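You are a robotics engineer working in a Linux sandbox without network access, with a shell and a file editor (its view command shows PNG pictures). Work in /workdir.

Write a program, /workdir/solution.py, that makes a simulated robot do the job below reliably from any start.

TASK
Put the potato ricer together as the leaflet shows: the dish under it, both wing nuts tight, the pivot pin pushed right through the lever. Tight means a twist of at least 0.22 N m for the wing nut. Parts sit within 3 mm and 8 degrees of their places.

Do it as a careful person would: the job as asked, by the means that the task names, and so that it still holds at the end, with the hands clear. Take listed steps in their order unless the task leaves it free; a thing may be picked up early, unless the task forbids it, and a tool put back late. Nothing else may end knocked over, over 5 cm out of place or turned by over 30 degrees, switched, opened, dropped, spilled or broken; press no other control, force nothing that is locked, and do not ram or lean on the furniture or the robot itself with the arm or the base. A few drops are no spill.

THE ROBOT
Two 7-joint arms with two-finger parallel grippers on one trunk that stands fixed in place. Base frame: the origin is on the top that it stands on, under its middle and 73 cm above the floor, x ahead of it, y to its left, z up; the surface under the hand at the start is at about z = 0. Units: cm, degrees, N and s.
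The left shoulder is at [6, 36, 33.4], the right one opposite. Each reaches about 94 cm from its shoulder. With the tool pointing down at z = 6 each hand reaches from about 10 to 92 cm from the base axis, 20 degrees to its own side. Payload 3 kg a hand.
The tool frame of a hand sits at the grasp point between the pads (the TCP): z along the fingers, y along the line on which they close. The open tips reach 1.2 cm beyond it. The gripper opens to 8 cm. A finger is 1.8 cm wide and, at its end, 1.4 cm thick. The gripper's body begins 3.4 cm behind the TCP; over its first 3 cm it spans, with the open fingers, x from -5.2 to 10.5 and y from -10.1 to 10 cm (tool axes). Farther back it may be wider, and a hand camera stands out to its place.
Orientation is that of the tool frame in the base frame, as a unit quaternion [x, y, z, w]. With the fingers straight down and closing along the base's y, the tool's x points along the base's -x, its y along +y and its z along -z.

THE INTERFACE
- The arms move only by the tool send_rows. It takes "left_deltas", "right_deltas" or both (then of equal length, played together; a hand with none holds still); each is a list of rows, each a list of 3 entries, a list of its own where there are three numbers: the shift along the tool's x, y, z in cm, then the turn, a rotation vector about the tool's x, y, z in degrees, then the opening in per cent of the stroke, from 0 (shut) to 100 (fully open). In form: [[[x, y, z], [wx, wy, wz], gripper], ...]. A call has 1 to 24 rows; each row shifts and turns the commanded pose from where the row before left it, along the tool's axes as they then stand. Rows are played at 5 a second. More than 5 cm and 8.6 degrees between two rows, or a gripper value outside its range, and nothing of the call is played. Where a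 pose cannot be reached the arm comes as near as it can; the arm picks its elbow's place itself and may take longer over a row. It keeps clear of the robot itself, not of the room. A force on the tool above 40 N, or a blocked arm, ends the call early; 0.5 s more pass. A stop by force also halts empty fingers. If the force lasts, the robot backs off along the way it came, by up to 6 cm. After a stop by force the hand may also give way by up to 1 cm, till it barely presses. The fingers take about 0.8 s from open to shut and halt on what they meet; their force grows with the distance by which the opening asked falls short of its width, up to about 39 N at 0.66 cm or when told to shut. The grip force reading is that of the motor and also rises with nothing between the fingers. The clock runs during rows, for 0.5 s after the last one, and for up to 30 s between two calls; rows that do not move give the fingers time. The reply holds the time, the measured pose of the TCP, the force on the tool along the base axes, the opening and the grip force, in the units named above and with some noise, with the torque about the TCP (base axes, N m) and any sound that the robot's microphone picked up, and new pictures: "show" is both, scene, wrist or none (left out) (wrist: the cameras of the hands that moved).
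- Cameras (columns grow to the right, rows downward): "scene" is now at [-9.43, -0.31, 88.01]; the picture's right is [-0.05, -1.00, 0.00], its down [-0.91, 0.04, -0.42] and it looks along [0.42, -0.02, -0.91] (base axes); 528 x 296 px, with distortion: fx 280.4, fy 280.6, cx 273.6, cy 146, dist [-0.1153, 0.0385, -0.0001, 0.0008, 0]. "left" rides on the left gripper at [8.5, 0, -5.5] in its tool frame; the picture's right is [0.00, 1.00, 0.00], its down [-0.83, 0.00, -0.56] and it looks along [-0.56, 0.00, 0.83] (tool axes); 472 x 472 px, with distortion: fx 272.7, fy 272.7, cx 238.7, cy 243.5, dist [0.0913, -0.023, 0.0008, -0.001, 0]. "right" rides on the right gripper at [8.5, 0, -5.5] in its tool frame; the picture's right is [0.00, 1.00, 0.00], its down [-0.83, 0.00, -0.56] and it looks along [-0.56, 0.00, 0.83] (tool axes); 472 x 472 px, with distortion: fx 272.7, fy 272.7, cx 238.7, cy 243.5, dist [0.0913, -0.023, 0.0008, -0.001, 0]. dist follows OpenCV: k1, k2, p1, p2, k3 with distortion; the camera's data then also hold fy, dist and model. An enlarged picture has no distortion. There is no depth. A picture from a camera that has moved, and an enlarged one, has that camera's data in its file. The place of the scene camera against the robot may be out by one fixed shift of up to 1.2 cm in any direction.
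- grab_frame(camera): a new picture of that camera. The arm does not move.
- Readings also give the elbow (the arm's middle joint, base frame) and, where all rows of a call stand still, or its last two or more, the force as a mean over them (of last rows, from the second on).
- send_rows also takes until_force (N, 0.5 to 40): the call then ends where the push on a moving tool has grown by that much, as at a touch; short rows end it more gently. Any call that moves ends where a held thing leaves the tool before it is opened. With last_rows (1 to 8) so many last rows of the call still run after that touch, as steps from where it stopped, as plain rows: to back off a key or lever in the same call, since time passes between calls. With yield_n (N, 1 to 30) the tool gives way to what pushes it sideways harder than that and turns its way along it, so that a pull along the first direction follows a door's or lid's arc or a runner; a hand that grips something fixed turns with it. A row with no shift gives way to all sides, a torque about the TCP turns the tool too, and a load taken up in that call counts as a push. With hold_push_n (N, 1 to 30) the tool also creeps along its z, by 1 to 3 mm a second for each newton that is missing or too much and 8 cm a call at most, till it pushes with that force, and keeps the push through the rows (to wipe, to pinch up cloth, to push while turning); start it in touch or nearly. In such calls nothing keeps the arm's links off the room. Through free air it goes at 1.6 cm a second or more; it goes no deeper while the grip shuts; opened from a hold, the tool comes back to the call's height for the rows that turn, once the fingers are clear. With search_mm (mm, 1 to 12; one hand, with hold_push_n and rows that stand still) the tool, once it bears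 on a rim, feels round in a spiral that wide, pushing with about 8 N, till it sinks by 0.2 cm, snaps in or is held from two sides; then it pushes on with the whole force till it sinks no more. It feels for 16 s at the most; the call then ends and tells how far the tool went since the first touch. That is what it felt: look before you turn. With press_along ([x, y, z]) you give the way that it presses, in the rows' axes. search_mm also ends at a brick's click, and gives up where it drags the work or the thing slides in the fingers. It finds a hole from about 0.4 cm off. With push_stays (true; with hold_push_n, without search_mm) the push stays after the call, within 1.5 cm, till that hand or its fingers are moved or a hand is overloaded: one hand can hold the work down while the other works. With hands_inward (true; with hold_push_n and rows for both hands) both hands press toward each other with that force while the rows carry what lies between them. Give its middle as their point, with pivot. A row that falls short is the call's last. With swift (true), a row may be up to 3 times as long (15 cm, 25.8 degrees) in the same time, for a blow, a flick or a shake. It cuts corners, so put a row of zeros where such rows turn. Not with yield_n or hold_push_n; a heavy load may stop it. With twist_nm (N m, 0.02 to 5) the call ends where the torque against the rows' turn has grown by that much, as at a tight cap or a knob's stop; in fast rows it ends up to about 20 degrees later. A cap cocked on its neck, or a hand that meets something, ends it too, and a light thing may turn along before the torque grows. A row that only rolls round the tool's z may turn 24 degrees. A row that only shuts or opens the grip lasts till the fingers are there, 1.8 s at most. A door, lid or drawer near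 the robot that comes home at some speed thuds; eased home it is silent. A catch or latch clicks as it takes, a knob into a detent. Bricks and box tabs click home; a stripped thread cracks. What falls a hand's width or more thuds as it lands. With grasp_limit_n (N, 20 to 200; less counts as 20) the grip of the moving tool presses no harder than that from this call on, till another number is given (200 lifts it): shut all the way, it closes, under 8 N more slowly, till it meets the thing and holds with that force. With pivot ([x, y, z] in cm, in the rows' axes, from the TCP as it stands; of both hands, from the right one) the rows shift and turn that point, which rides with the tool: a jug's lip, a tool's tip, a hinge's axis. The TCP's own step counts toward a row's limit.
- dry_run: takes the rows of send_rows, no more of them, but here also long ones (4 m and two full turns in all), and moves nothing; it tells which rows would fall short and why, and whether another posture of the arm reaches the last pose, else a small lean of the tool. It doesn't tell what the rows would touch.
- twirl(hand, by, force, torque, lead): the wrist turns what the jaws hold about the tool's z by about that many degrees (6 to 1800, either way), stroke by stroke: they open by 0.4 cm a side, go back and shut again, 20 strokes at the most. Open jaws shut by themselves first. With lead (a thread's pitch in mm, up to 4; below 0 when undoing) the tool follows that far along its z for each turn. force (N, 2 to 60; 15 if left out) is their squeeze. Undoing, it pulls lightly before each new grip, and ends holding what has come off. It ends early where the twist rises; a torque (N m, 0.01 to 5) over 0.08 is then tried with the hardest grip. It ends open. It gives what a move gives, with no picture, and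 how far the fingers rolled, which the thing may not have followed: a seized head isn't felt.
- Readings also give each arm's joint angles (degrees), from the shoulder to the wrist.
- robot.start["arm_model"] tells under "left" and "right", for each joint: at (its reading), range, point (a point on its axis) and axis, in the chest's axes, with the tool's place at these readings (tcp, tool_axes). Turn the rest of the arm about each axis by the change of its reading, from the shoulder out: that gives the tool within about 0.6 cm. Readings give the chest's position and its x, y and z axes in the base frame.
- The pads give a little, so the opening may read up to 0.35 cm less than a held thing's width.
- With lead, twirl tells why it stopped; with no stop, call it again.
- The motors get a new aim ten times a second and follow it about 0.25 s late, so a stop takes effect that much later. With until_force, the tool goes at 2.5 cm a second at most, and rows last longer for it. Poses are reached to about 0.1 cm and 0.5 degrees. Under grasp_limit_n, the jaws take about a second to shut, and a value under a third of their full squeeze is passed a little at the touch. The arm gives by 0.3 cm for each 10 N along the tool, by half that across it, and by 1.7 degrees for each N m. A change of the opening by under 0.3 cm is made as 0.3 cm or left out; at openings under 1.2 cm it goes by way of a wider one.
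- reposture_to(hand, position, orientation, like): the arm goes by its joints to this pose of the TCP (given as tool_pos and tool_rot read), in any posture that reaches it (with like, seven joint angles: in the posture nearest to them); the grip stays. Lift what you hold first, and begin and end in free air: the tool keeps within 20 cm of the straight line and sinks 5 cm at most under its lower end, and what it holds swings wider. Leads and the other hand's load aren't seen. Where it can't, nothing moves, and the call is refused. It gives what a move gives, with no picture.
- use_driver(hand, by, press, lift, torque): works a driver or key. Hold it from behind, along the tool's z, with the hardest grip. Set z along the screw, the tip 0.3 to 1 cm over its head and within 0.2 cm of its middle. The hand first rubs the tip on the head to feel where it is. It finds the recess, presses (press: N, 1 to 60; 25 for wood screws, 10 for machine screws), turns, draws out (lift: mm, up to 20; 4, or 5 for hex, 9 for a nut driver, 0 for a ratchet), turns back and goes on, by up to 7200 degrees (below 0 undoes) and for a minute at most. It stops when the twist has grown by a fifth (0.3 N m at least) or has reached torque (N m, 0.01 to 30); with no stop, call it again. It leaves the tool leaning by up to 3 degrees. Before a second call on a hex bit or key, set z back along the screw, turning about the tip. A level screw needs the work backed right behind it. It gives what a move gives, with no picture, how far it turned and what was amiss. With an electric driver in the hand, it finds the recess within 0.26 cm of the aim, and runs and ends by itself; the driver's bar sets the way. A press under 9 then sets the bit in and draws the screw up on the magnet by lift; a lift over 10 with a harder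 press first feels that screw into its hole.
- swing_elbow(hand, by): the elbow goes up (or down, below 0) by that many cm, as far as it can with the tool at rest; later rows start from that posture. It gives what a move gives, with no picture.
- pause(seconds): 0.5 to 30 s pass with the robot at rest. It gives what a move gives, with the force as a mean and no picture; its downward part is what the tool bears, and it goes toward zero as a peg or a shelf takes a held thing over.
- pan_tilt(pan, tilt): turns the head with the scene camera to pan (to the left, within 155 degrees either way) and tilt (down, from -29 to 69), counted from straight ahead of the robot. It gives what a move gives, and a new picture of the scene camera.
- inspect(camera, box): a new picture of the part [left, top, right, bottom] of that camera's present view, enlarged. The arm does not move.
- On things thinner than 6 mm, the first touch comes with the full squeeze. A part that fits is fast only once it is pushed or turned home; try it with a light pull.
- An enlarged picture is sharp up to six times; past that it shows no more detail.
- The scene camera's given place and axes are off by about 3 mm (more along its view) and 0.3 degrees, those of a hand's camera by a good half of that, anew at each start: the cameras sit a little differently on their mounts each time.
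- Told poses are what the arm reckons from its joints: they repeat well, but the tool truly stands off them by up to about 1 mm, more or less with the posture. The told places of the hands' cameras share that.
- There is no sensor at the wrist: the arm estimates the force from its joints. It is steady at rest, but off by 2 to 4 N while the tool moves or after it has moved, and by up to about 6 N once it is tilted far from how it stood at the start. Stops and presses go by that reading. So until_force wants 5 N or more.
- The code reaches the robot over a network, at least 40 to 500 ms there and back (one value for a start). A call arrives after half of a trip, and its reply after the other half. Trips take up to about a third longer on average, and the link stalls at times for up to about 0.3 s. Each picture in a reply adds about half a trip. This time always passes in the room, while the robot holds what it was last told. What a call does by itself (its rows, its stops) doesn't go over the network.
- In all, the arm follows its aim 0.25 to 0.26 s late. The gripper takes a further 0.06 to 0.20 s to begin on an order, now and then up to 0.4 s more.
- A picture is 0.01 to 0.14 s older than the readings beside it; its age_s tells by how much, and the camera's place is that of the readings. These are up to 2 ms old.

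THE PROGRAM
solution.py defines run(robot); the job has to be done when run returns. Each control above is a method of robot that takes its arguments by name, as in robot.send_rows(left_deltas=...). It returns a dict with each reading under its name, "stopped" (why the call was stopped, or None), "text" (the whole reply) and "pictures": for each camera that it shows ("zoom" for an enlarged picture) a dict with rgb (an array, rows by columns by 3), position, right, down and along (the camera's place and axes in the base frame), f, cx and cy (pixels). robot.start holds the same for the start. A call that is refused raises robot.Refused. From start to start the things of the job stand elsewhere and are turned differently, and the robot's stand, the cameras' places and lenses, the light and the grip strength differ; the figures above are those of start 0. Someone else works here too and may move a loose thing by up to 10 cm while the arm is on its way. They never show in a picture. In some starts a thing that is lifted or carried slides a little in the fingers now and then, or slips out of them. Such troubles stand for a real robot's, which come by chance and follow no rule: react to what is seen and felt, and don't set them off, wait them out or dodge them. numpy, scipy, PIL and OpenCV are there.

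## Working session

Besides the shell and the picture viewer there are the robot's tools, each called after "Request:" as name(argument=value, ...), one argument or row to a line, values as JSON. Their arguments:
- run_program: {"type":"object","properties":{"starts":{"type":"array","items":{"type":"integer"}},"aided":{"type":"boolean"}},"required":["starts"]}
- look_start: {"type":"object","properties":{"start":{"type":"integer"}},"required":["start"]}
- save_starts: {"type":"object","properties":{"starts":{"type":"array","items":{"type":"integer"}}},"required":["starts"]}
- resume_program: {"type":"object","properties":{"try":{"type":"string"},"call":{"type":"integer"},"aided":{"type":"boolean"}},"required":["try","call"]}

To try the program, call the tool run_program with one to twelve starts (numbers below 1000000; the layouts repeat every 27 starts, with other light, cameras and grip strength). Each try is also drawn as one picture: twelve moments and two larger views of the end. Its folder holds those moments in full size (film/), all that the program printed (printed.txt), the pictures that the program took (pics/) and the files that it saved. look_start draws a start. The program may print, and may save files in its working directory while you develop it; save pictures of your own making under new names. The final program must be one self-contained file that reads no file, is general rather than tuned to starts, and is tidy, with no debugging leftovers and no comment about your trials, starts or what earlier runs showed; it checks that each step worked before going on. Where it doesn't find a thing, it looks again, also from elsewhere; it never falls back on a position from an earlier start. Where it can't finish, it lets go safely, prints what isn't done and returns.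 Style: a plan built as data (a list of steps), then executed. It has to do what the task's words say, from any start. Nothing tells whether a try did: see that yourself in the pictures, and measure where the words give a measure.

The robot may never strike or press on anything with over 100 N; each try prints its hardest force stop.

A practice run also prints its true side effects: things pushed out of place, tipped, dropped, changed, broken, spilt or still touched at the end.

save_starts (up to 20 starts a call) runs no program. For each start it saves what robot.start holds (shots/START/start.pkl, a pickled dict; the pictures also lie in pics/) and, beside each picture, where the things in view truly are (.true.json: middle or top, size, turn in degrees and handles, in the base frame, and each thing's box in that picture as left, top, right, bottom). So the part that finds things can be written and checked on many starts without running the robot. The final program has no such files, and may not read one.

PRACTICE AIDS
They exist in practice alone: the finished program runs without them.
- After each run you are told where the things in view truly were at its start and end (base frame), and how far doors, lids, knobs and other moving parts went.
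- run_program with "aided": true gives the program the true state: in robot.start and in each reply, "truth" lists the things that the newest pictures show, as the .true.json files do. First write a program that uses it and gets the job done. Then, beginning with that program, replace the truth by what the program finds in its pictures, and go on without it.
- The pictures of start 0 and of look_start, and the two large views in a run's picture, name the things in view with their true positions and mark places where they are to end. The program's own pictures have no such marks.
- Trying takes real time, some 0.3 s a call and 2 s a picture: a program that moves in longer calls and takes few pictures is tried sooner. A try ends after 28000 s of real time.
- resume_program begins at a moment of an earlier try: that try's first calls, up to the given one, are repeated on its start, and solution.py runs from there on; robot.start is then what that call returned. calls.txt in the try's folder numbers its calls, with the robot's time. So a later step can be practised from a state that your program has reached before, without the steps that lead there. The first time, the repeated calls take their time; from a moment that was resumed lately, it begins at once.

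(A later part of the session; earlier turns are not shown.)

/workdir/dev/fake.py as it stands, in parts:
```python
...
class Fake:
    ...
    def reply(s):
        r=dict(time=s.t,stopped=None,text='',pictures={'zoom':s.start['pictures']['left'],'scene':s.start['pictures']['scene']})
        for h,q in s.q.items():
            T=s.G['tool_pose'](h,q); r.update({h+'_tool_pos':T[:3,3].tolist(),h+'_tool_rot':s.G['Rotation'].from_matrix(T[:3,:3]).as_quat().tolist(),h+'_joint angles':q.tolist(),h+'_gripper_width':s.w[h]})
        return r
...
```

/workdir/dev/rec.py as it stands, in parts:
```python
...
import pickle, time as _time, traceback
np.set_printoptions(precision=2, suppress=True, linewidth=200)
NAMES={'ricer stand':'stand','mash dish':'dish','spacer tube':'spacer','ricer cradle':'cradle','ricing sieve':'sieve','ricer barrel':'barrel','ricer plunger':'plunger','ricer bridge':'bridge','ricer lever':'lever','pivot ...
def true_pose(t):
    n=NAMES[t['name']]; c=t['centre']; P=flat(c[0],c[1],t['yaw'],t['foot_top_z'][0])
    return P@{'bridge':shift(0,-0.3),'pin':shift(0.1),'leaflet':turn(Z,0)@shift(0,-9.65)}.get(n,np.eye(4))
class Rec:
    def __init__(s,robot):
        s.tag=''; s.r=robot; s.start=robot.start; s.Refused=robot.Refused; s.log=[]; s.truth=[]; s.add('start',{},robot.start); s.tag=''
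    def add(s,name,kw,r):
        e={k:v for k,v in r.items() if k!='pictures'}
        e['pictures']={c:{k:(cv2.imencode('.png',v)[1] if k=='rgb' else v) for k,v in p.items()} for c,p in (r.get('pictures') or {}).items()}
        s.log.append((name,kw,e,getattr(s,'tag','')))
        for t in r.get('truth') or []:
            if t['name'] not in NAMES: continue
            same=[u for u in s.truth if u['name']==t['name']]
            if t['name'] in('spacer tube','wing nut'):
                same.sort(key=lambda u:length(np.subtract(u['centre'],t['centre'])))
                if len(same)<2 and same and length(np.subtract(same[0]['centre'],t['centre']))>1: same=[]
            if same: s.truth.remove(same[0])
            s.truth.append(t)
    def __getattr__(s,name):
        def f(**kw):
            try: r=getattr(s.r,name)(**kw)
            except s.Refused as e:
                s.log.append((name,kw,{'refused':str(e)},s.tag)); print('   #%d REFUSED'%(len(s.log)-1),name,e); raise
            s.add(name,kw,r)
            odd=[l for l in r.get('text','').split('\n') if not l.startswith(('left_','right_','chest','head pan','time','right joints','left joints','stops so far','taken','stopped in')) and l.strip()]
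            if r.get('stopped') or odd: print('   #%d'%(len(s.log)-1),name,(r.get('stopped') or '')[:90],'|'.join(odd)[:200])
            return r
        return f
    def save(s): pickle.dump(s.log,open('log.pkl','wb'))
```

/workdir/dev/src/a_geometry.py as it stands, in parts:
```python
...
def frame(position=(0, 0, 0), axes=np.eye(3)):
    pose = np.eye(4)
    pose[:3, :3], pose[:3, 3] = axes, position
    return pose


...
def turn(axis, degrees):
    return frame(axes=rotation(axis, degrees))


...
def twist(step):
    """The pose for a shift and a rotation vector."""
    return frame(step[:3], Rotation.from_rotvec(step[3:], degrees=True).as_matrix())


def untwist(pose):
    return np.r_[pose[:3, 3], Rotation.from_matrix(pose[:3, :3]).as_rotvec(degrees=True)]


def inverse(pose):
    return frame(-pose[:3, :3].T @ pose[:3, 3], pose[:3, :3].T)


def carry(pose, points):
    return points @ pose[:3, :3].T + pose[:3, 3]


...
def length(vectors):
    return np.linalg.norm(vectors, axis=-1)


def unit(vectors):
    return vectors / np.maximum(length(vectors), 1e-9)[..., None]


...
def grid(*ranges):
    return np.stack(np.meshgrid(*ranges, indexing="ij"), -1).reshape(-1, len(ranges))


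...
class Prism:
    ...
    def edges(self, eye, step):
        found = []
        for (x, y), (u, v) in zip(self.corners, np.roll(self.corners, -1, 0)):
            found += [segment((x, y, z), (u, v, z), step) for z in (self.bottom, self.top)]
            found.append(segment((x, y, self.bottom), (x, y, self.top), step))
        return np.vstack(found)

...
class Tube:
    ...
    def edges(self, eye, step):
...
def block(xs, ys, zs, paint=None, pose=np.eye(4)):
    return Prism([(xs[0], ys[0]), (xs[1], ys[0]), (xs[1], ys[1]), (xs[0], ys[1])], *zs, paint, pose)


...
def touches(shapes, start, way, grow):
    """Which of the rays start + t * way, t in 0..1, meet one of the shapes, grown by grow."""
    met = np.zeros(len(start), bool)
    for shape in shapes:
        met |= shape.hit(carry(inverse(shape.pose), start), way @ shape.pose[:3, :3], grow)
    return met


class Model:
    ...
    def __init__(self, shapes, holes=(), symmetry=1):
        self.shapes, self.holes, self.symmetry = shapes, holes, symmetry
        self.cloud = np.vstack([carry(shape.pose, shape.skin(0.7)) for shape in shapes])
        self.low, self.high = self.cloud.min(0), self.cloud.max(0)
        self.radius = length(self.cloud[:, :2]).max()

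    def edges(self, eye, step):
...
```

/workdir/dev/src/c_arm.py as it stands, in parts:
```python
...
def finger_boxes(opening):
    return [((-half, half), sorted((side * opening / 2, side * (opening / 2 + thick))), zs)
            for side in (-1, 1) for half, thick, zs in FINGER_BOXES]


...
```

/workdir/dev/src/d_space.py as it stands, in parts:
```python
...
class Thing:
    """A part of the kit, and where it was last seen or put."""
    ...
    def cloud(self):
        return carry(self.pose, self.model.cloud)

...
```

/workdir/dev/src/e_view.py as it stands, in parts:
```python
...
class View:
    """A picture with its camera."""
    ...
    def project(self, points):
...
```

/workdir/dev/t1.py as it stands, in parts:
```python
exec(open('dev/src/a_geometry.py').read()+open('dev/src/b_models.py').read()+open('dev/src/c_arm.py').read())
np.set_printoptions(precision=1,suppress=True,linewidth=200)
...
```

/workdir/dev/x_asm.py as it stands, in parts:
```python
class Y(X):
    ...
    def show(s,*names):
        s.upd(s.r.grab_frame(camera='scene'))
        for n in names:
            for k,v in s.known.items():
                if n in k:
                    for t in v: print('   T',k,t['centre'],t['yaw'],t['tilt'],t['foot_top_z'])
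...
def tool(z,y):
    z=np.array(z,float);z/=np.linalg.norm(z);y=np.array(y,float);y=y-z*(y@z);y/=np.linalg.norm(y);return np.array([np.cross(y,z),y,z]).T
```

```bash
cd /workdir; cat runs/018_start34/printed.txt | cut -c1-170; grep -h 'REFUSED\|TROUBLE\|Error\|#' runs/018_*/printed.txt | cut -c1-200 | head -30
```

```text
left [  0.2 -71.5 -13.2 132.7  -6.  132.5  20.4] 6.5
right [  0.4 -71.6 -13.2 132.8  -6.1 132.4  20.4] 8.8
   #6 inspect  3.42 times; it has an f, cx and cy of its own
   #7 inspect  3.44 times; it has an f, cx and cy of its own
   #8 inspect  3.43 times; it has an f, cx and cy of its own
   #9 inspect  3.60 times; it has an f, cx and cy of its own
   #10 inspect  3.76 times; it has an f, cx and cy of its own
   #11 inspect  3.69 times; it has an f, cx and cy of its own
   #12 inspect  3.61 times; it has an f, cx and cy of its own
   #13 inspect  3.76 times; it has an f, cx and cy of its own
   #14 inspect  3.69 times; it has an f, cx and cy of its own
   #15 inspect  3.43 times; it has an f, cx and cy of its own
   #16 inspect  3.44 times; it has an f, cx and cy of its own
   #17 inspect  3.43 times; it has an f, cx and cy of its own
tiles 4 3 10.4
lookout left (np.float64(3.0121744289822896), [array([ -6.12, -27.76, -29.48, 139.26,  -4.52,  95.35,  66.  ])], 270, 30, 20)
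   #19 inspect  2.57 times; it has an f, cx and cy of its own
   #20 inspect  2.56 times; it has an f, cx and cy of its own
   #21 inspect  2.56 times; it has an f, cx and cy of its own
   #22 inspect  2.56 times; it has an f, cx and cy of its own
lookout right (np.float64(3.0121744289822887), [array([ -6.12, -27.76, -29.48, 139.26,  -4.52,  95.35,  66.  ])], 90, 30, 20)
   #25 inspect  2.57 times; it has an f, cx and cy of its own
   #26 inspect  2.56 times; it has an f, cx and cy of its own
   #27 inspect  2.56 times; it has an f, cx and cy of its own
   #28 inspect  2.56 times; it has an f, cx and cy of its own
leaflet [49.95 -7.07] -89
nut [34.8 23.7] -79
stand [ 23.7 -15.9] -93
dish [17.   2.1] -79
spacer [22.1 11.1] -106
spacer [30.3 13.9] -76
cradle [41.2  8.2] -83
sieve [38.6 -9. ] -99
barrel [ 40.4 -22.7] -99
plunger [ 42.1 -32.5] -102
bridge [ 24.6  -36.22] -87
lever [ 34.3 -55.9] -58
pin [ 39.05 -43.29] -121
nut [ 49.2 -44.1] -97
   #32 inspect  1.71 times; it has an f, cx and cy of its own
look left bridge 16.2 180 [ 44.  61.  50.  72. -47.  67. -84.] [ 1. -1. -2.  0.  2. -1. -1.] 5.9
   #35 inspect  1.89 times; it has an f, cx and cy of its own
look left bridge 18.2 330 [ 44.  61.  50.  72. -47.  67.  66.] [ 1. -1. -1.  0.  2. -1. -0.] 6.2
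   #38 inspect  1.27 times; it has an f, cx and cy of its own
look left stand 4.4 0 [ 45.   9.  27. 126.  -5.  47.  75.] [-1. -0.  1.  0. -0. -0.  0.] 4.8
   #41 inspect  1.33 times; it has an f, cx and cy of its own
look left stand 5.3 270 [ 45.   9.  27. 126.  -5.  47. -15.] [ 3. -0. -3. -0.  1.  0. -1.] 4.7
   #44 inspect  2.99 times; it has an f, cx and cy of its own
look left sieve 2.5 300 [ 47.  19.   7. 126.  -4.  35.  -3.] [-1. -0.  1.  0. -0. -0.  0.] 3.4
   #47 inspect  2.99 times; it has an f, cx and cy of its own
look left sieve 4.5 210 [ 54.  19.  -0. 126.   0.  35. -96.] [-3.  0.  3. -0. -2. -0.  2.] 4.8
   #51 inspect  1.56 times; it has an f, cx and cy of its own
look right lever 19.3 60 [ 38. -49. -87. 160. -70.  53. -48.] [-1.  3.  1.  0.  2. -2. -1.] 3.3
   #53 inspect  1.39 times; it has an f, cx and cy of its own
look right lever 19.3 300 [ 38. -49. -87. 160. -70.  53.  72.] [ 0. -1. -0.  0. -1.  1.  1.] 4.4
   #55 inspect  5.77 times; it has an f, cx and cy of its own
look right nut 4.0 300 [  1.   4. -12. 149.   2.  27.  48.] [ 7.  0. -7. -0.  1.  0. -0.] 3.9
   #57 inspect  5.63 times; it has an f, cx and cy of its own
look right nut 5.4 30 [  1.   4. -12. 149.   2.  27. -42.] [ 1.  0. -1.  0. -0. -0.  0.] 3.7
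   #59 inspect  4.73 times; it has an f, cx and cy of its own
look right pin 22.0 60 [ 59. -54. -86. 161. -73.  57. -24.] [-0.  3.  1.  0.  2. -3. -1.] 3.8
   #61 inspect  4.53 times; it has an f, cx and cy of its own
look right pin 22.0 150 [  59.  -54.  -86.  161.  -73.   57. -114.] [-0.  2.  0.  0.  1. -2. -1.] 3.6
   #64 inspect  3.49 times; it has an f, cx and cy of its own
look right plunger 13.5 150 [  73.  -53.  -73.  156.  -59.   63. -102.] [-1.  3.  1.  0.  2. -2. -1.] 3.6
   #66 inspect  3.47 times; it has an f, cx and cy of its own
look right plunger 15.2 60 [  7. -19.  -1. 161.  -1.  38. -54.] [ 0. -0. -1.  0. -0. -0.  0.] 3.6
   #68 inspect  2.86 times; it has an f, cx and cy of its own
look right barrel 13.9 60 [ 21.  -9.   1. 162.   0.  28. -39.] [-0.  0.  0.  0. -0. -0.  0.] 2.0
   #70 inspect  2.85 times; it has an f, cx and cy of its own
look right barrel 15.9 150 [  21.   -9.    1.  162.    0.   28. -129.] [ 1.  0. -1.  0.  0.  0. -0.] 3.7
   #75 inspect  2.36 times; it has an f, cx and cy of its own
look right dish 10.9 180 [-23.  49.  88. 151. -68.  54. -60.] [-0. -1. -0.  0.  0. -1. -0.] 12.5
   #78 inspect  2.31 times; it has an f, cx and cy of its own
look right dish 10.9 300 [ -23.   49.   88.  151.  -68.   54. -180.] [-0. -0. -0.  0.  0. -0. -0.] 5.6
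   #80 inspect  2.04 times; it has an f, cx and cy of its own
look right cradle 4.2 240 [   3.   31.   49.  122.  -35.   42. -165.] [-0.  0.  0. -0. -0.  0.  0.] 2.8
   #82 inspect  1.98 times; it has an f, cx and cy of its own
look right cradle 4.6 150 [ 45.  20.   6. 124.  -4.  36. -96.] [-2.  0.  2. -0. -1.  0.  1.] 3.2
   #84 inspect  5.38 times; it has an f, cx and cy of its own
look right spacer 3.9 180 [ 32.  12.  38. 138. -14.  33. -99.] [-0. -0.  0.  0. -0. -0.  0.] 2.6
   #86 inspect  5.32 times; it has an f, cx and cy of its own
look right spacer 5.7 90 [ 32.  12.  38. 138. -14.  33.  -9.] [ 1. -0. -1.  0.  1. -0. -0.] 3.7
   #88 inspect  5.38 times; it has an f, cx and cy of its own
look right spacer 3.0 90 [ 42.  19.  22. 126. -11.  37. -18.] [ 0. -0. -0.  0.  1. -0. -1.] 2.1
   #90 inspect  5.38 times; it has an f, cx and cy of its own
look right spacer 4.7 0 [ 58.  17.   6. 126.  -3.  37.  66.] [-1.  0.  1.  0. -0.  0.  0.] 3.7
   #92 inspect  5.57 times; it has an f, cx and cy of its own
look right nut 3.1 0 [ 61.  34.   4. 101.  -3.  45.  66.] [-1.  0.  1. -0. -1.  0.  0.] 2.3
   #94 inspect  5.77 times; it has an f, cx and cy of its own
look right nut 5.3 90 [ 61.  34.   4. 101.  -3.  45. -24.] [-2.  0.  2. -0. -2.  0.  1.] 3.9
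   #6 inspect  2.87 times; it has an f, cx and cy of its own
   #7 inspect  2.89 times; it has an f, cx and cy of its own
   #8 inspect  2.87 times; it has an f, cx and cy of its own
   #9 inspect  3.00 times; it has an f, cx and cy of its own
   #10 inspect  3.15 times; it has an f, cx and cy of its own
   #11 inspect  3.08 times; it has an f, cx and cy of its own
   #12 inspect  3.01 times; it has an f, cx and cy of its own
   #13 inspect  3.16 times; it has an f, cx and cy of its own
   #14 inspect  3.08 times; it has an f, cx and cy of its own
   #15 inspect  2.89 times; it has an f, cx and cy of its own
   #16 inspect  2.91 times; it has an f, cx and cy of its own
   #17 inspect  2.89 times; it has an f, cx and cy of its own
   #19 inspect  2.57 times; it has an f, cx and cy of its own
   #20 inspect  2.56 times; it has an f, cx and cy of its own
   #21 inspect  2.56 times; it has an f, cx and cy of its own
   #22 inspect  2.56 times; it has an f, cx and cy of its own
TROUBLE stand no free way for the left arm
TROUBLE stand no free way for the left arm
TROUBLE dish no free way for the left arm
TROUBLE dish no free way for the left arm
   #26 inspect  1.41 times; it has an f, cx and cy of its own
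   #28 inspect  1.52 times; it has an f, cx and cy of its own
   #30 inspect  1.82 times; it has an f, cx and cy of its own
   #32 inspect  1.83 times; it has an f, cx and cy of its own
   #34 inspect  4.76 times; it has an f, cx and cy of its own
   #37 inspect  4.60 times; it has an f, cx and cy of its own
   #40 inspect  5.20 times; it has an f, cx and cy of its own
   #43 inspect  5.32 times; it has an f, cx and cy of its own
   #45 inspect  3.47 times; it has an f, cx and cy of its own
   #47 inspect  3.49 times; it has an f, cx and cy of its own
```

```bash
cd /workdir; python3 - <<'E'
s=open('dev/rec.py').read()
s=s.replace("np.set_printoptions(","_dbg=open('dbg.txt','w'); _print=print\ndef print(*a,**k):\n    k.pop('file',None); _print(*a,file=_dbg,flush=True,**k)\nnp.set_printoptions(",1)
s=s.replace("and l.strip()]","and l.strip() and 'of its own' not in l]")
open('dev/rec.py','w').write(s)
E
cat > dev/L.py <<'E'
"""offline helpers: loads the sources into this namespace"""
import glob,pickle,sys,time,os
for _f in sorted(glob.glob('/workdir/dev/src/*.py')): exec(compile(open(_f).read(),_f,'exec'))
np.set_printoptions(precision=2, suppress=True, linewidth=200)
_r=open('/workdir/dev/rec.py').read(); exec(_r[_r.index('NAMES='):_r.index('class Rec')])
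def load(run):
    log=pickle.load(open(f'/workdir/runs/{run}/log.pkl','rb')); st={}
    out=[]
    for i,(name,kw,e,tag) in enumerate(log):
        st={**st,**{k:v for k,v in e.items() if k!='pictures'}}
        out.append(dict(i=i,name=name,kw=kw,tag=tag,state=st,reply=e))
    return out
def picture(c,cam=None):
    ps=c['reply']['pictures']; p=dict(ps[cam] if cam else list(ps.values())[0]); p['rgb']=cv2.imdecode(p['rgb'],1); return p
def toolpose(c,h): return frame(c['state'][h+'_tool_pos'],Rotation.from_quat(c['state'][h+'_tool_rot']).as_matrix())
def truth(log):
    T={}
    for c in log:
        for t in c['reply'].get('truth') or []: T[(t['name'],round(t['centre'][0]/2),round(t['centre'][1]/2))]=t
    return [Thing(NAMES[t['name']],true_pose(t)) for t in T.values() if t['name'] in NAMES]
def sheet(f,ims,cols,scale=1):
    ims=[np.clip(i,0,255).astype(np.uint8) for i in ims]
    if scale!=1: ims=[cv2.resize(i,None,fx=scale,fy=scale,interpolation=cv2.INTER_AREA if scale<1 else cv2.INTER_CUBIC) for i in ims]
    h=max(i.shape[0] for i in ims)+2;w=max(i.shape[1] for i in ims)+2
    M=np.zeros((h*((len(ims)+cols-1)//cols),w*cols,3),np.uint8)
    for k,i in enumerate(ims): M[k//cols*h:k//cols*h+i.shape[0],k%cols*w:k%cols*w+i.shape[1]]=i
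    cv2.imwrite('/workdir/tmp/'+f,M[...,::-1])
def draw(view,things,im=None,col=(0,255,0),step=.15,scale=1):
    if im is None: im=cv2.resize(np.clip(255*(view.rgb/255)**.8,0,255).astype(np.uint8),None,fx=scale,fy=scale,interpolation=cv2.INTER_CUBIC)
    for t in things:
        P,D=t.model.edges(carry(inverse(t.pose),view.eye),step)
        for x,y in (view.project(carry(t.pose,P))+.5)*scale-.5:
            if 0<=x<im.shape[1]-1 and 0<=y<im.shape[0]-1: im[int(round(y)),int(round(x))]=col
    return im
E
cat >> dev/src/e_view.py <<'E'
    def sample(self, pixels):
        pixels = pixels.astype(np.float32)
        return cv2.remap(self.rgb, pixels[..., 0], pixels[..., 1], cv2.INTER_LINEAR, borderMode=cv2.BORDER_REPLICATE)


def plan_view(tiles, low, high, scale):
    """Pictures taken from one place, joined into one that looks straight down on the table from there."""
    eye = tiles[0].eye
    columns, rows = np.arange(high[1], low[1], -1 / scale), np.arange(high[0], low[0], -1 / scale)
    table = grid(rows, columns, [0]).reshape(len(rows), len(columns), 3)
    total, weights = np.zeros(table.shape, np.float32), np.zeros(table.shape[:2], np.float32)
    for tile in tiles:
        pixels = tile.project(table)
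        weight = np.minimum(pixels, tile.size - 1 - pixels).min(-1).clip(0, 8)
        total += weight[..., None] * tile.sample(pixels)
        weights += weight
    view = View(dict(rgb=total / np.maximum(weights, 1e-6)[..., None], position=eye, right=-Y, down=-X, along=-Z,
                     f=scale * eye[2], cx=(high[1] - eye[1]) * scale, cy=(high[0] - eye[0]) * scale))
    view.blank = weights == 0
    return view

E
cd tmp; python3 - <<'E'
import sys; sys.path.insert(0,'/workdir/dev')
from L import *
for run,f in(('018_start34','a.png'),('018_start39','b.png')):
    log=load(run); T=truth(log)
    tiles=[View(picture(c)) for c in log if c['tag']=='scene' and c['name']=='inspect']
    t=time.time();v=plan_view(tiles,(-10,-88),(105,88),9);print(time.time()-t)
    sheet(f,[v.rgb],1)
E
```

```text
2.932770252227783
2.497333526611328
```

View /workdir/tmp/a.png

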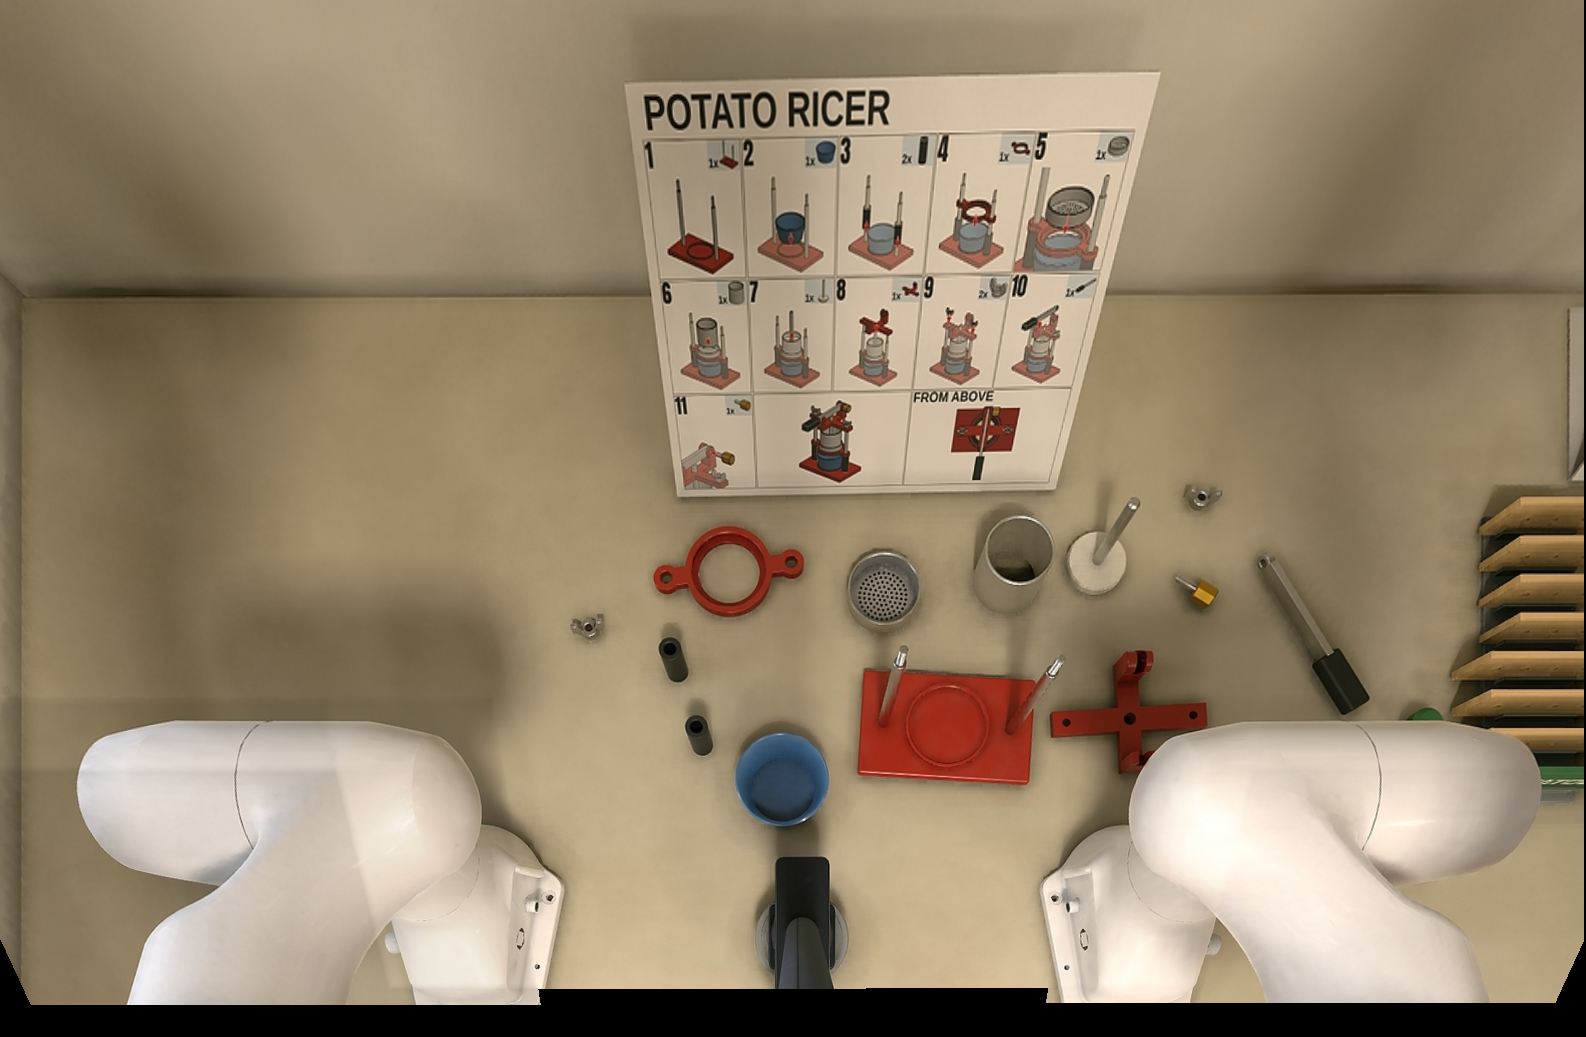

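View /workdir/tmp/b.png

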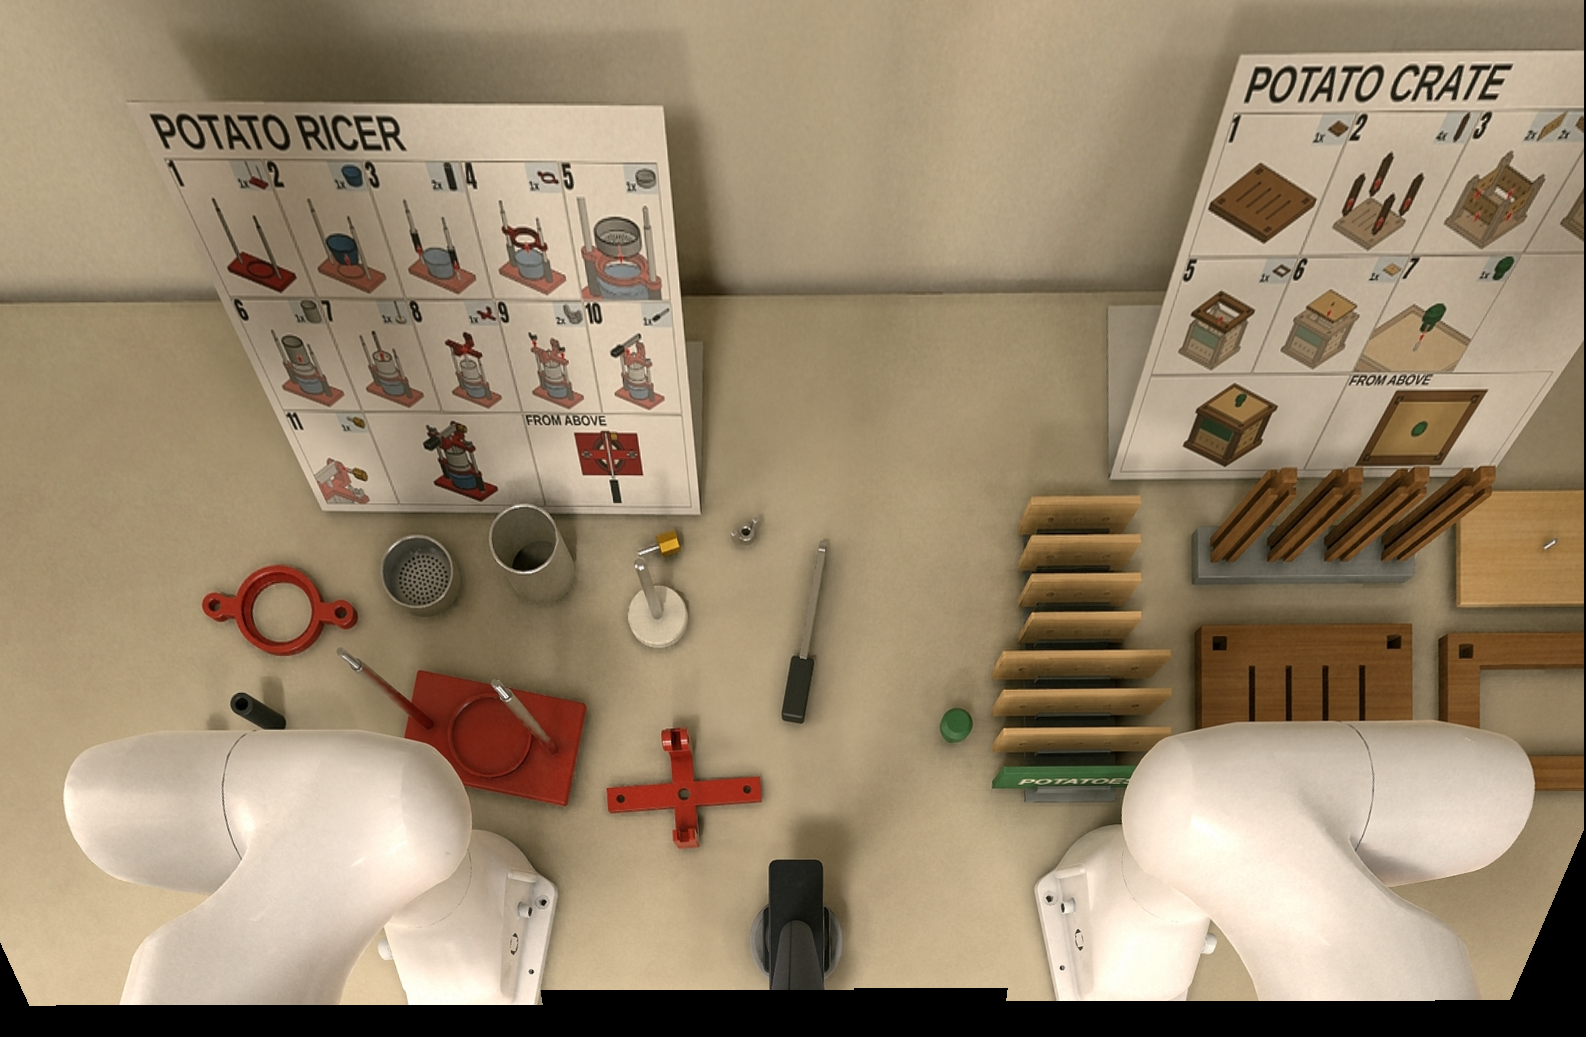

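```bash
cd /workdir/dev/src; cat > e_view.py <<'E'

# ---------------------------------------------------------------- pictures

class View:
    """A picture, its camera, and what of the robot stands in its way."""

    def __init__(self, picture, pose=None, balls=np.zeros((0, 4)), hand=()):
        self.rgb = picture["rgb"].astype(np.float32)
        axes = np.array([picture[key] for key in ("right", "down", "along")]).T
        self.pose = frame(picture["position"], axes) if pose is None else pose
        self.focus = np.array([picture["f"], picture.get("fy", picture["f"])])
        self.centre = np.array([picture["cx"], picture["cy"]])
        self.distortion = picture.get("dist")
        self.size = np.array(self.rgb.shape[1::-1])
        self.blank = self.rgb.max(-1) < 0
        self.balls, self.hand = balls, hand
        self.maps = {}

    @property
    def eye(self):
        return self.pose[:3, 3]

    def scale(self, point):
        """Pixels to the cm at a point."""
        return self.focus[0] / max(1.0, (point - self.eye) @ self.pose[:3, 2])

    def project(self, points):
        local = (points - self.eye) @ self.pose[:3, :3]
        slopes = local[..., :2] / np.maximum(local[..., 2:], 1e-3)
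        if self.distortion is not None:
            square = np.minimum((slopes ** 2).sum(-1, keepdims=True), 2.5)
            slopes = slopes * (1 + self.distortion[0] * square + self.distortion[1] * square ** 2)
        return self.centre + self.focus * slopes

    def read(self, image, pixels):
        """The values of a map of this picture at the nearest pixels."""
        pixels = np.rint(pixels).astype(int).clip(0, self.size - 1)
        return image[pixels[..., 1], pixels[..., 0]]

    def sample(self, pixels):
        pixels = pixels.astype(np.float32)
        return cv2.remap(self.rgb, pixels[..., 0], pixels[..., 1], cv2.INTER_LINEAR, borderMode=cv2.BORDER_REPLICATE)

    def shows(self, points, things=()):
        """Which points lie in the picture, with neither the robot nor one of the things before them."""
        pixels = self.project(points)
        seen = ((pixels >= 3) & (pixels <= self.size - 4)).all(-1) & ~self.read(self.blank, pixels)
        rays = self.eye - points
        for x, y, z, radius in self.balls:
            share = ((((x, y, z) - points) * rays).sum(-1) / (rays ** 2).sum(-1)).clip(0, 1)
            seen &= length(points + share[:, None] * rays - (x, y, z)) > radius
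        seen &= ~touches(self.hand, points, rays, 0)
        for thing in things:
            seen &= ~touches(thing.model.shapes, carry(inverse(thing.pose), points), rays @ thing.pose[:3, :3], -0.02)
        return seen

    def grain(self, blur):
        """The direction of the edge at each pixel as a complex number of twice its angle, near 0 where there is none."""
        blur = max(0.8, round(2 * blur) / 2)
        if blur not in self.maps:
            smooth = cv2.GaussianBlur(self.rgb, (0, 0), 0.6 + 0.3 * blur)
            slope = cv2.Sobel(smooth, cv2.CV_32F, 1, 0) + 1j * cv2.Sobel(smooth, cv2.CV_32F, 0, 1)
            power = (np.abs(slope) ** 2).sum(-1)
            floor = 5 * np.median(power[~self.blank][::7]) + 100
            grain = ((slope ** 2).sum(-1) / (power + floor) * ~self.blank).astype(np.complex64)
            self.maps[blur] = cv2.GaussianBlur(grain.real, (0, 0), 0.6 * blur) + 1j * cv2.GaussianBlur(
                grain.imag, (0, 0), 0.6 * blur)
        return self.maps[blur]


def plan_view(tiles, low, high, scale):
    """Pictures taken from one place, joined into one that looks straight down on the table from there."""
    eye = tiles[0].eye
    columns, rows = np.arange(high[1], low[1], -1 / scale), np.arange(high[0], low[0], -1 / scale)
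    view = View(dict(rgb=np.zeros((len(rows), len(columns), 3)), position=eye, right=-Y, down=-X, along=-Z,
                     f=scale * eye[2], cx=(high[1] - eye[1]) * scale, cy=(high[0] - eye[0]) * scale),
                balls=tiles[0].balls, hand=tiles[0].hand)
    weights = np.zeros(view.blank.shape, np.float32)
    for tile in tiles:
        tile_lens, own_lens = (np.array([[each.focus[0], 0, each.centre[0]], [0, each.focus[1], each.centre[1]], Z])
                               for each in (tile, view))
        warp = tile_lens @ tile.pose[:3, :3].T @ view.pose[:3, :3] @ np.linalg.inv(own_lens)
        pixels = grid(*(np.arange(size) for size in tile.blank.shape)).reshape(*tile.blank.shape, 2)
        ramp = np.minimum(pixels, np.array(tile.blank.shape) - 1 - pixels).min(-1).clip(0, 25).astype(np.float32)
        rgb, weight = (cv2.warpPerspective(image, warp, tuple(view.size), flags=cv2.INTER_LINEAR | cv2.WARP_INVERSE_MAP)
                       for image in (tile.rgb, ramp))
        shared = (weights > 0) & (weight > 0)
        if shared.sum() > 200:
            rgb *= np.median(view.rgb[shared] / weights[shared, None] / (rgb[shared] + 0.5), axis=0)
        view.rgb += weight[..., None] * rgb
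        weights += weight
    view.rgb /= np.maximum(weights, 1e-6)[..., None]
    view.blank = cv2.dilate(np.uint8(weights == 0), np.ones((7, 7))) > 0
    return view


# ---------------------------------------------------------------- fitting a part to a picture

class Outline:
    """The edges of a thing that a picture can show."""

    def __init__(self, view, thing, others=(), spacing=5):
        self.view = view
        self.scale = view.scale(carry(thing.pose, thing.model.middle))
        points, directions = thing.model.edges(carry(inverse(thing.pose), view.eye), max(0.1, spacing / self.scale))
        seen = view.shows(carry(thing.pose, points), [each for each in others if each is not thing])
        self.points, self.directions = points[seen], directions[seen]
        self.share = seen.sum() / max(1, len(seen))

    def project(self, pose):
        """Pixels, unit normals and weights of the edge points; edges that run along the view count little."""
        pixels = self.view.project(carry(pose, self.points))
        along = (self.view.project(carry(pose, self.points + 0.01 * self.directions)) - pixels) / 0.01
        return pixels, unit(along)[:, ::-1] * (1, -1), np.minimum(1, length(along) / self.scale)

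    def agreement(self, pose, blur=1.0, shifts=np.zeros((1, 3))):
        """How well the picture's edges follow the outline, from 0 to 1, for each shift of the pose."""
        _, normals, weights = self.project(pose)
        pixels = self.view.project(carry(pose, self.points) + shifts[:, None])
        found = self.view.read(self.view.grain(blur), pixels)
        return (found @ (weights * (normals[:, 0] - 1j * normals[:, 1]) ** 2)).real / max(weights.sum(), 1e-6)

    def search(self, pose, reach, angle):
        """The best pose within a shift and a turn in the part's own plane."""
        radius = length(self.points[:, :2]).max()
        while True:
            step = max(reach / 7, 1.2 / self.scale)
            offsets = grid(*[np.arange(-np.ceil(reach / step), np.ceil(reach / step) + 1) * step] * 2, [0])
            offsets = offsets[length(offsets) <= reach + step / 2]
            shifts = offsets @ pose[:3, :3].T
            count = int(min(6, np.radians(angle) * radius / step + 0.5))
            turned = [pose @ turn(Z, yaw) for yaw in np.linspace(-angle, angle, 2 * count + 1) * (count > 0)]
            scores = np.array([self.agreement(each, 0.7 * step * self.scale, shifts) for each in turned])
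            which, where = np.unravel_index(scores.argmax(), scores.shape)
            pose = frame(shifts[where]) @ turned[which]
            if step < max(0.08, 2.5 / self.scale):
                return pose
            reach, angle = 1.5 * step, angle / max(count, 1)

    def crossings(self, pose, stride):
        """Where the picture has edges across each edge point, in cm, and how clear they are."""
        pixels, normals, weights = self.project(pose)
        across = np.arange(-9, 10)[:, None] * stride * self.scale * normals[:, None]
        profile = sum(self.view.sample(pixels[:, None] + across + side * normals[:, None, ::-1] * (1, -1))
                      for side in (-2, -1, 0, 1, 2)) / 5
        slope = length(profile[:, 2:] - profile[:, :-2])
        before, here, after = slope[:, :-2], slope[:, 1:-1], slope[:, 2:]
        places = np.arange(-7, 8) + ((after - before) / np.maximum(4 * here - 2 * before - 2 * after, 1e-6)).clip(-0.5, 0.5)
        floor = 3 * np.percentile(slope, 25) + 2
        clear = here ** 2 / (here ** 2 + floor ** 2) * np.sqrt(here / (here.max(1, keepdims=True) + 1e-6))
        rates = np.array([((self.view.project(carry(pose @ twist(0.01 * step), self.points)) - pixels) * normals).sum(1)
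                          for step in np.eye(6)]).T / 0.01 / self.scale
        return places * stride, clear * ((here >= before) & (here > after)), weights, rates

    def refine(self, pose, expected, doubt):
        """The pose that fits best, given the standard deviations of the expected one; also its information matrix."""
        stride = max(0.018, 0.7 / self.scale)
        prior = np.diag(1 / np.square(doubt))
        for widths in ((5, 4, 3, 3), (3, 2.5, 2, 2, 1.6, 1.6)):
            places, clear, weights, rates = self.crossings(pose, stride)
            offset, step = untwist(inverse(expected) @ pose), np.zeros(6)
            for width in widths:
                votes = clear * np.exp(-0.5 * ((places - (rates @ step)[:, None]) / (width * stride)) ** 2)
                total = votes.sum(1) + 1e-9
                trust = weights * total / (total + 0.15) * 15 / len(weights) / (1.5 * stride) ** 2
                information = rates.T @ (trust[:, None] * rates)
                step = np.linalg.solve(information + prior,
                                       rates.T @ (trust * (votes * places).sum(1) / total) - prior @ offset)
            pose = pose @ twist(step)
        return pose, information

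E
python3 - <<'E'
s=open('a_geometry.py').read()
s=s.replace("        self.radius = length(self.cloud[:, :2]).max()\n","        self.middle = (self.low + self.high) / 2\n        self.radius = length(self.cloud[:, :2]).max()\n")
open('a_geometry.py','w').write(s)
E
cd /workdir; cat >> dev/L.py <<'E'
def closeups(runs,name):
    out=[]
    for run in runs:
        log=load(run); T=truth(log)
        for c in log:
            if c['tag']==name and c['name']=='inspect':
                v=View(picture(c)); h=c['kw']['camera']; v.tool=toolpose(c,h); v.side=h; v.run=run
                t=min([t for t in T if t.name==name],key=lambda t:length(t.pose[:2,3]-v.tool[:2,3]))
                v.hand=[block(*b,pose=v.tool) for b in finger_boxes(8)]
                out.append((v,Thing(name,t.pose.copy()),[o for o in T if o is not t]))
    return out
def quickfit(v,t,others,reach=.5,doubt=(1,1,.1,.1,.1,5)):
    P0=t.pose; o=Outline(v,t,others); t.pose=o.search(P0,reach,2 if t.model.symmetry else 0)
    o=Outline(v,t,others); t.pose,I=o.refine(t.pose,P0,np.array(doubt)); return o,untwist(inverse(P0)@t.pose)
R18=['018_start%d'%n for n in(27,30,31,34,35,38,39,41)]
E
cd tmp; python3 - <<'E'
import sys; sys.path.insert(0,'/workdir/dev')
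from L import *
ims=[]
for name in('stand','dish','spacer','cradle','sieve','barrel','plunger','bridge','nut','lever','pin'):
    v,t,oth=closeups(['018_start34'],name)[0]
    t0=time.time(); o,d=quickfit(v,t,oth); print(name,d,o.agreement(t.pose,2),round(o.scale),len(o.points),round(time.time()-t0,2))
    ims.append(draw(v,[t],step=6/o.scale))
sheet('a.png',ims,4)
E
```

```text
stand [ 0.23 -0.06 -0.05 -0.   -0.    0.55] [0.6] 17 736 0.16
dish [-0.28 -0.23  0.1  -0.01  0.   -0.01] [0.51] 35 422 0.05
spacer [-0.2  -0.17  0.17  0.03  0.01 -0.07] [0.68] 77 267 0.05
cradle [-0.22 -0.22  0.13 -0.01 -0.01 -0.36] [0.61] 28 791 0.14
sieve [ 0.2  -0.19 -0.31  0.    0.    0.05] [0.68] 43 529 0.04
barrel [-0.12  0.19  0.02 -0.01  0.01 -0.02] [0.54] 41 612 0.05
plunger [-0.18 -0.23 -0.07 -0.04 -0.02  0.02] [0.77] 45 475 0.04
bridge [-0.13 -0.1  -0.12  0.01  0.    0.46] [0.63] 25 556 0.11
nut [ 0.13 -0.09  0.04 -0.   -0.   -0.15] [0.35] 82 276 0.05
lever [ 0.12 -0.09  0.06 -0.01  0.   -0.13] [0.7] 22 314 0.07
pin [-0.02  0.02  0.08  0.    0.01  0.2 ] [0.47] 67 251 0.04
```

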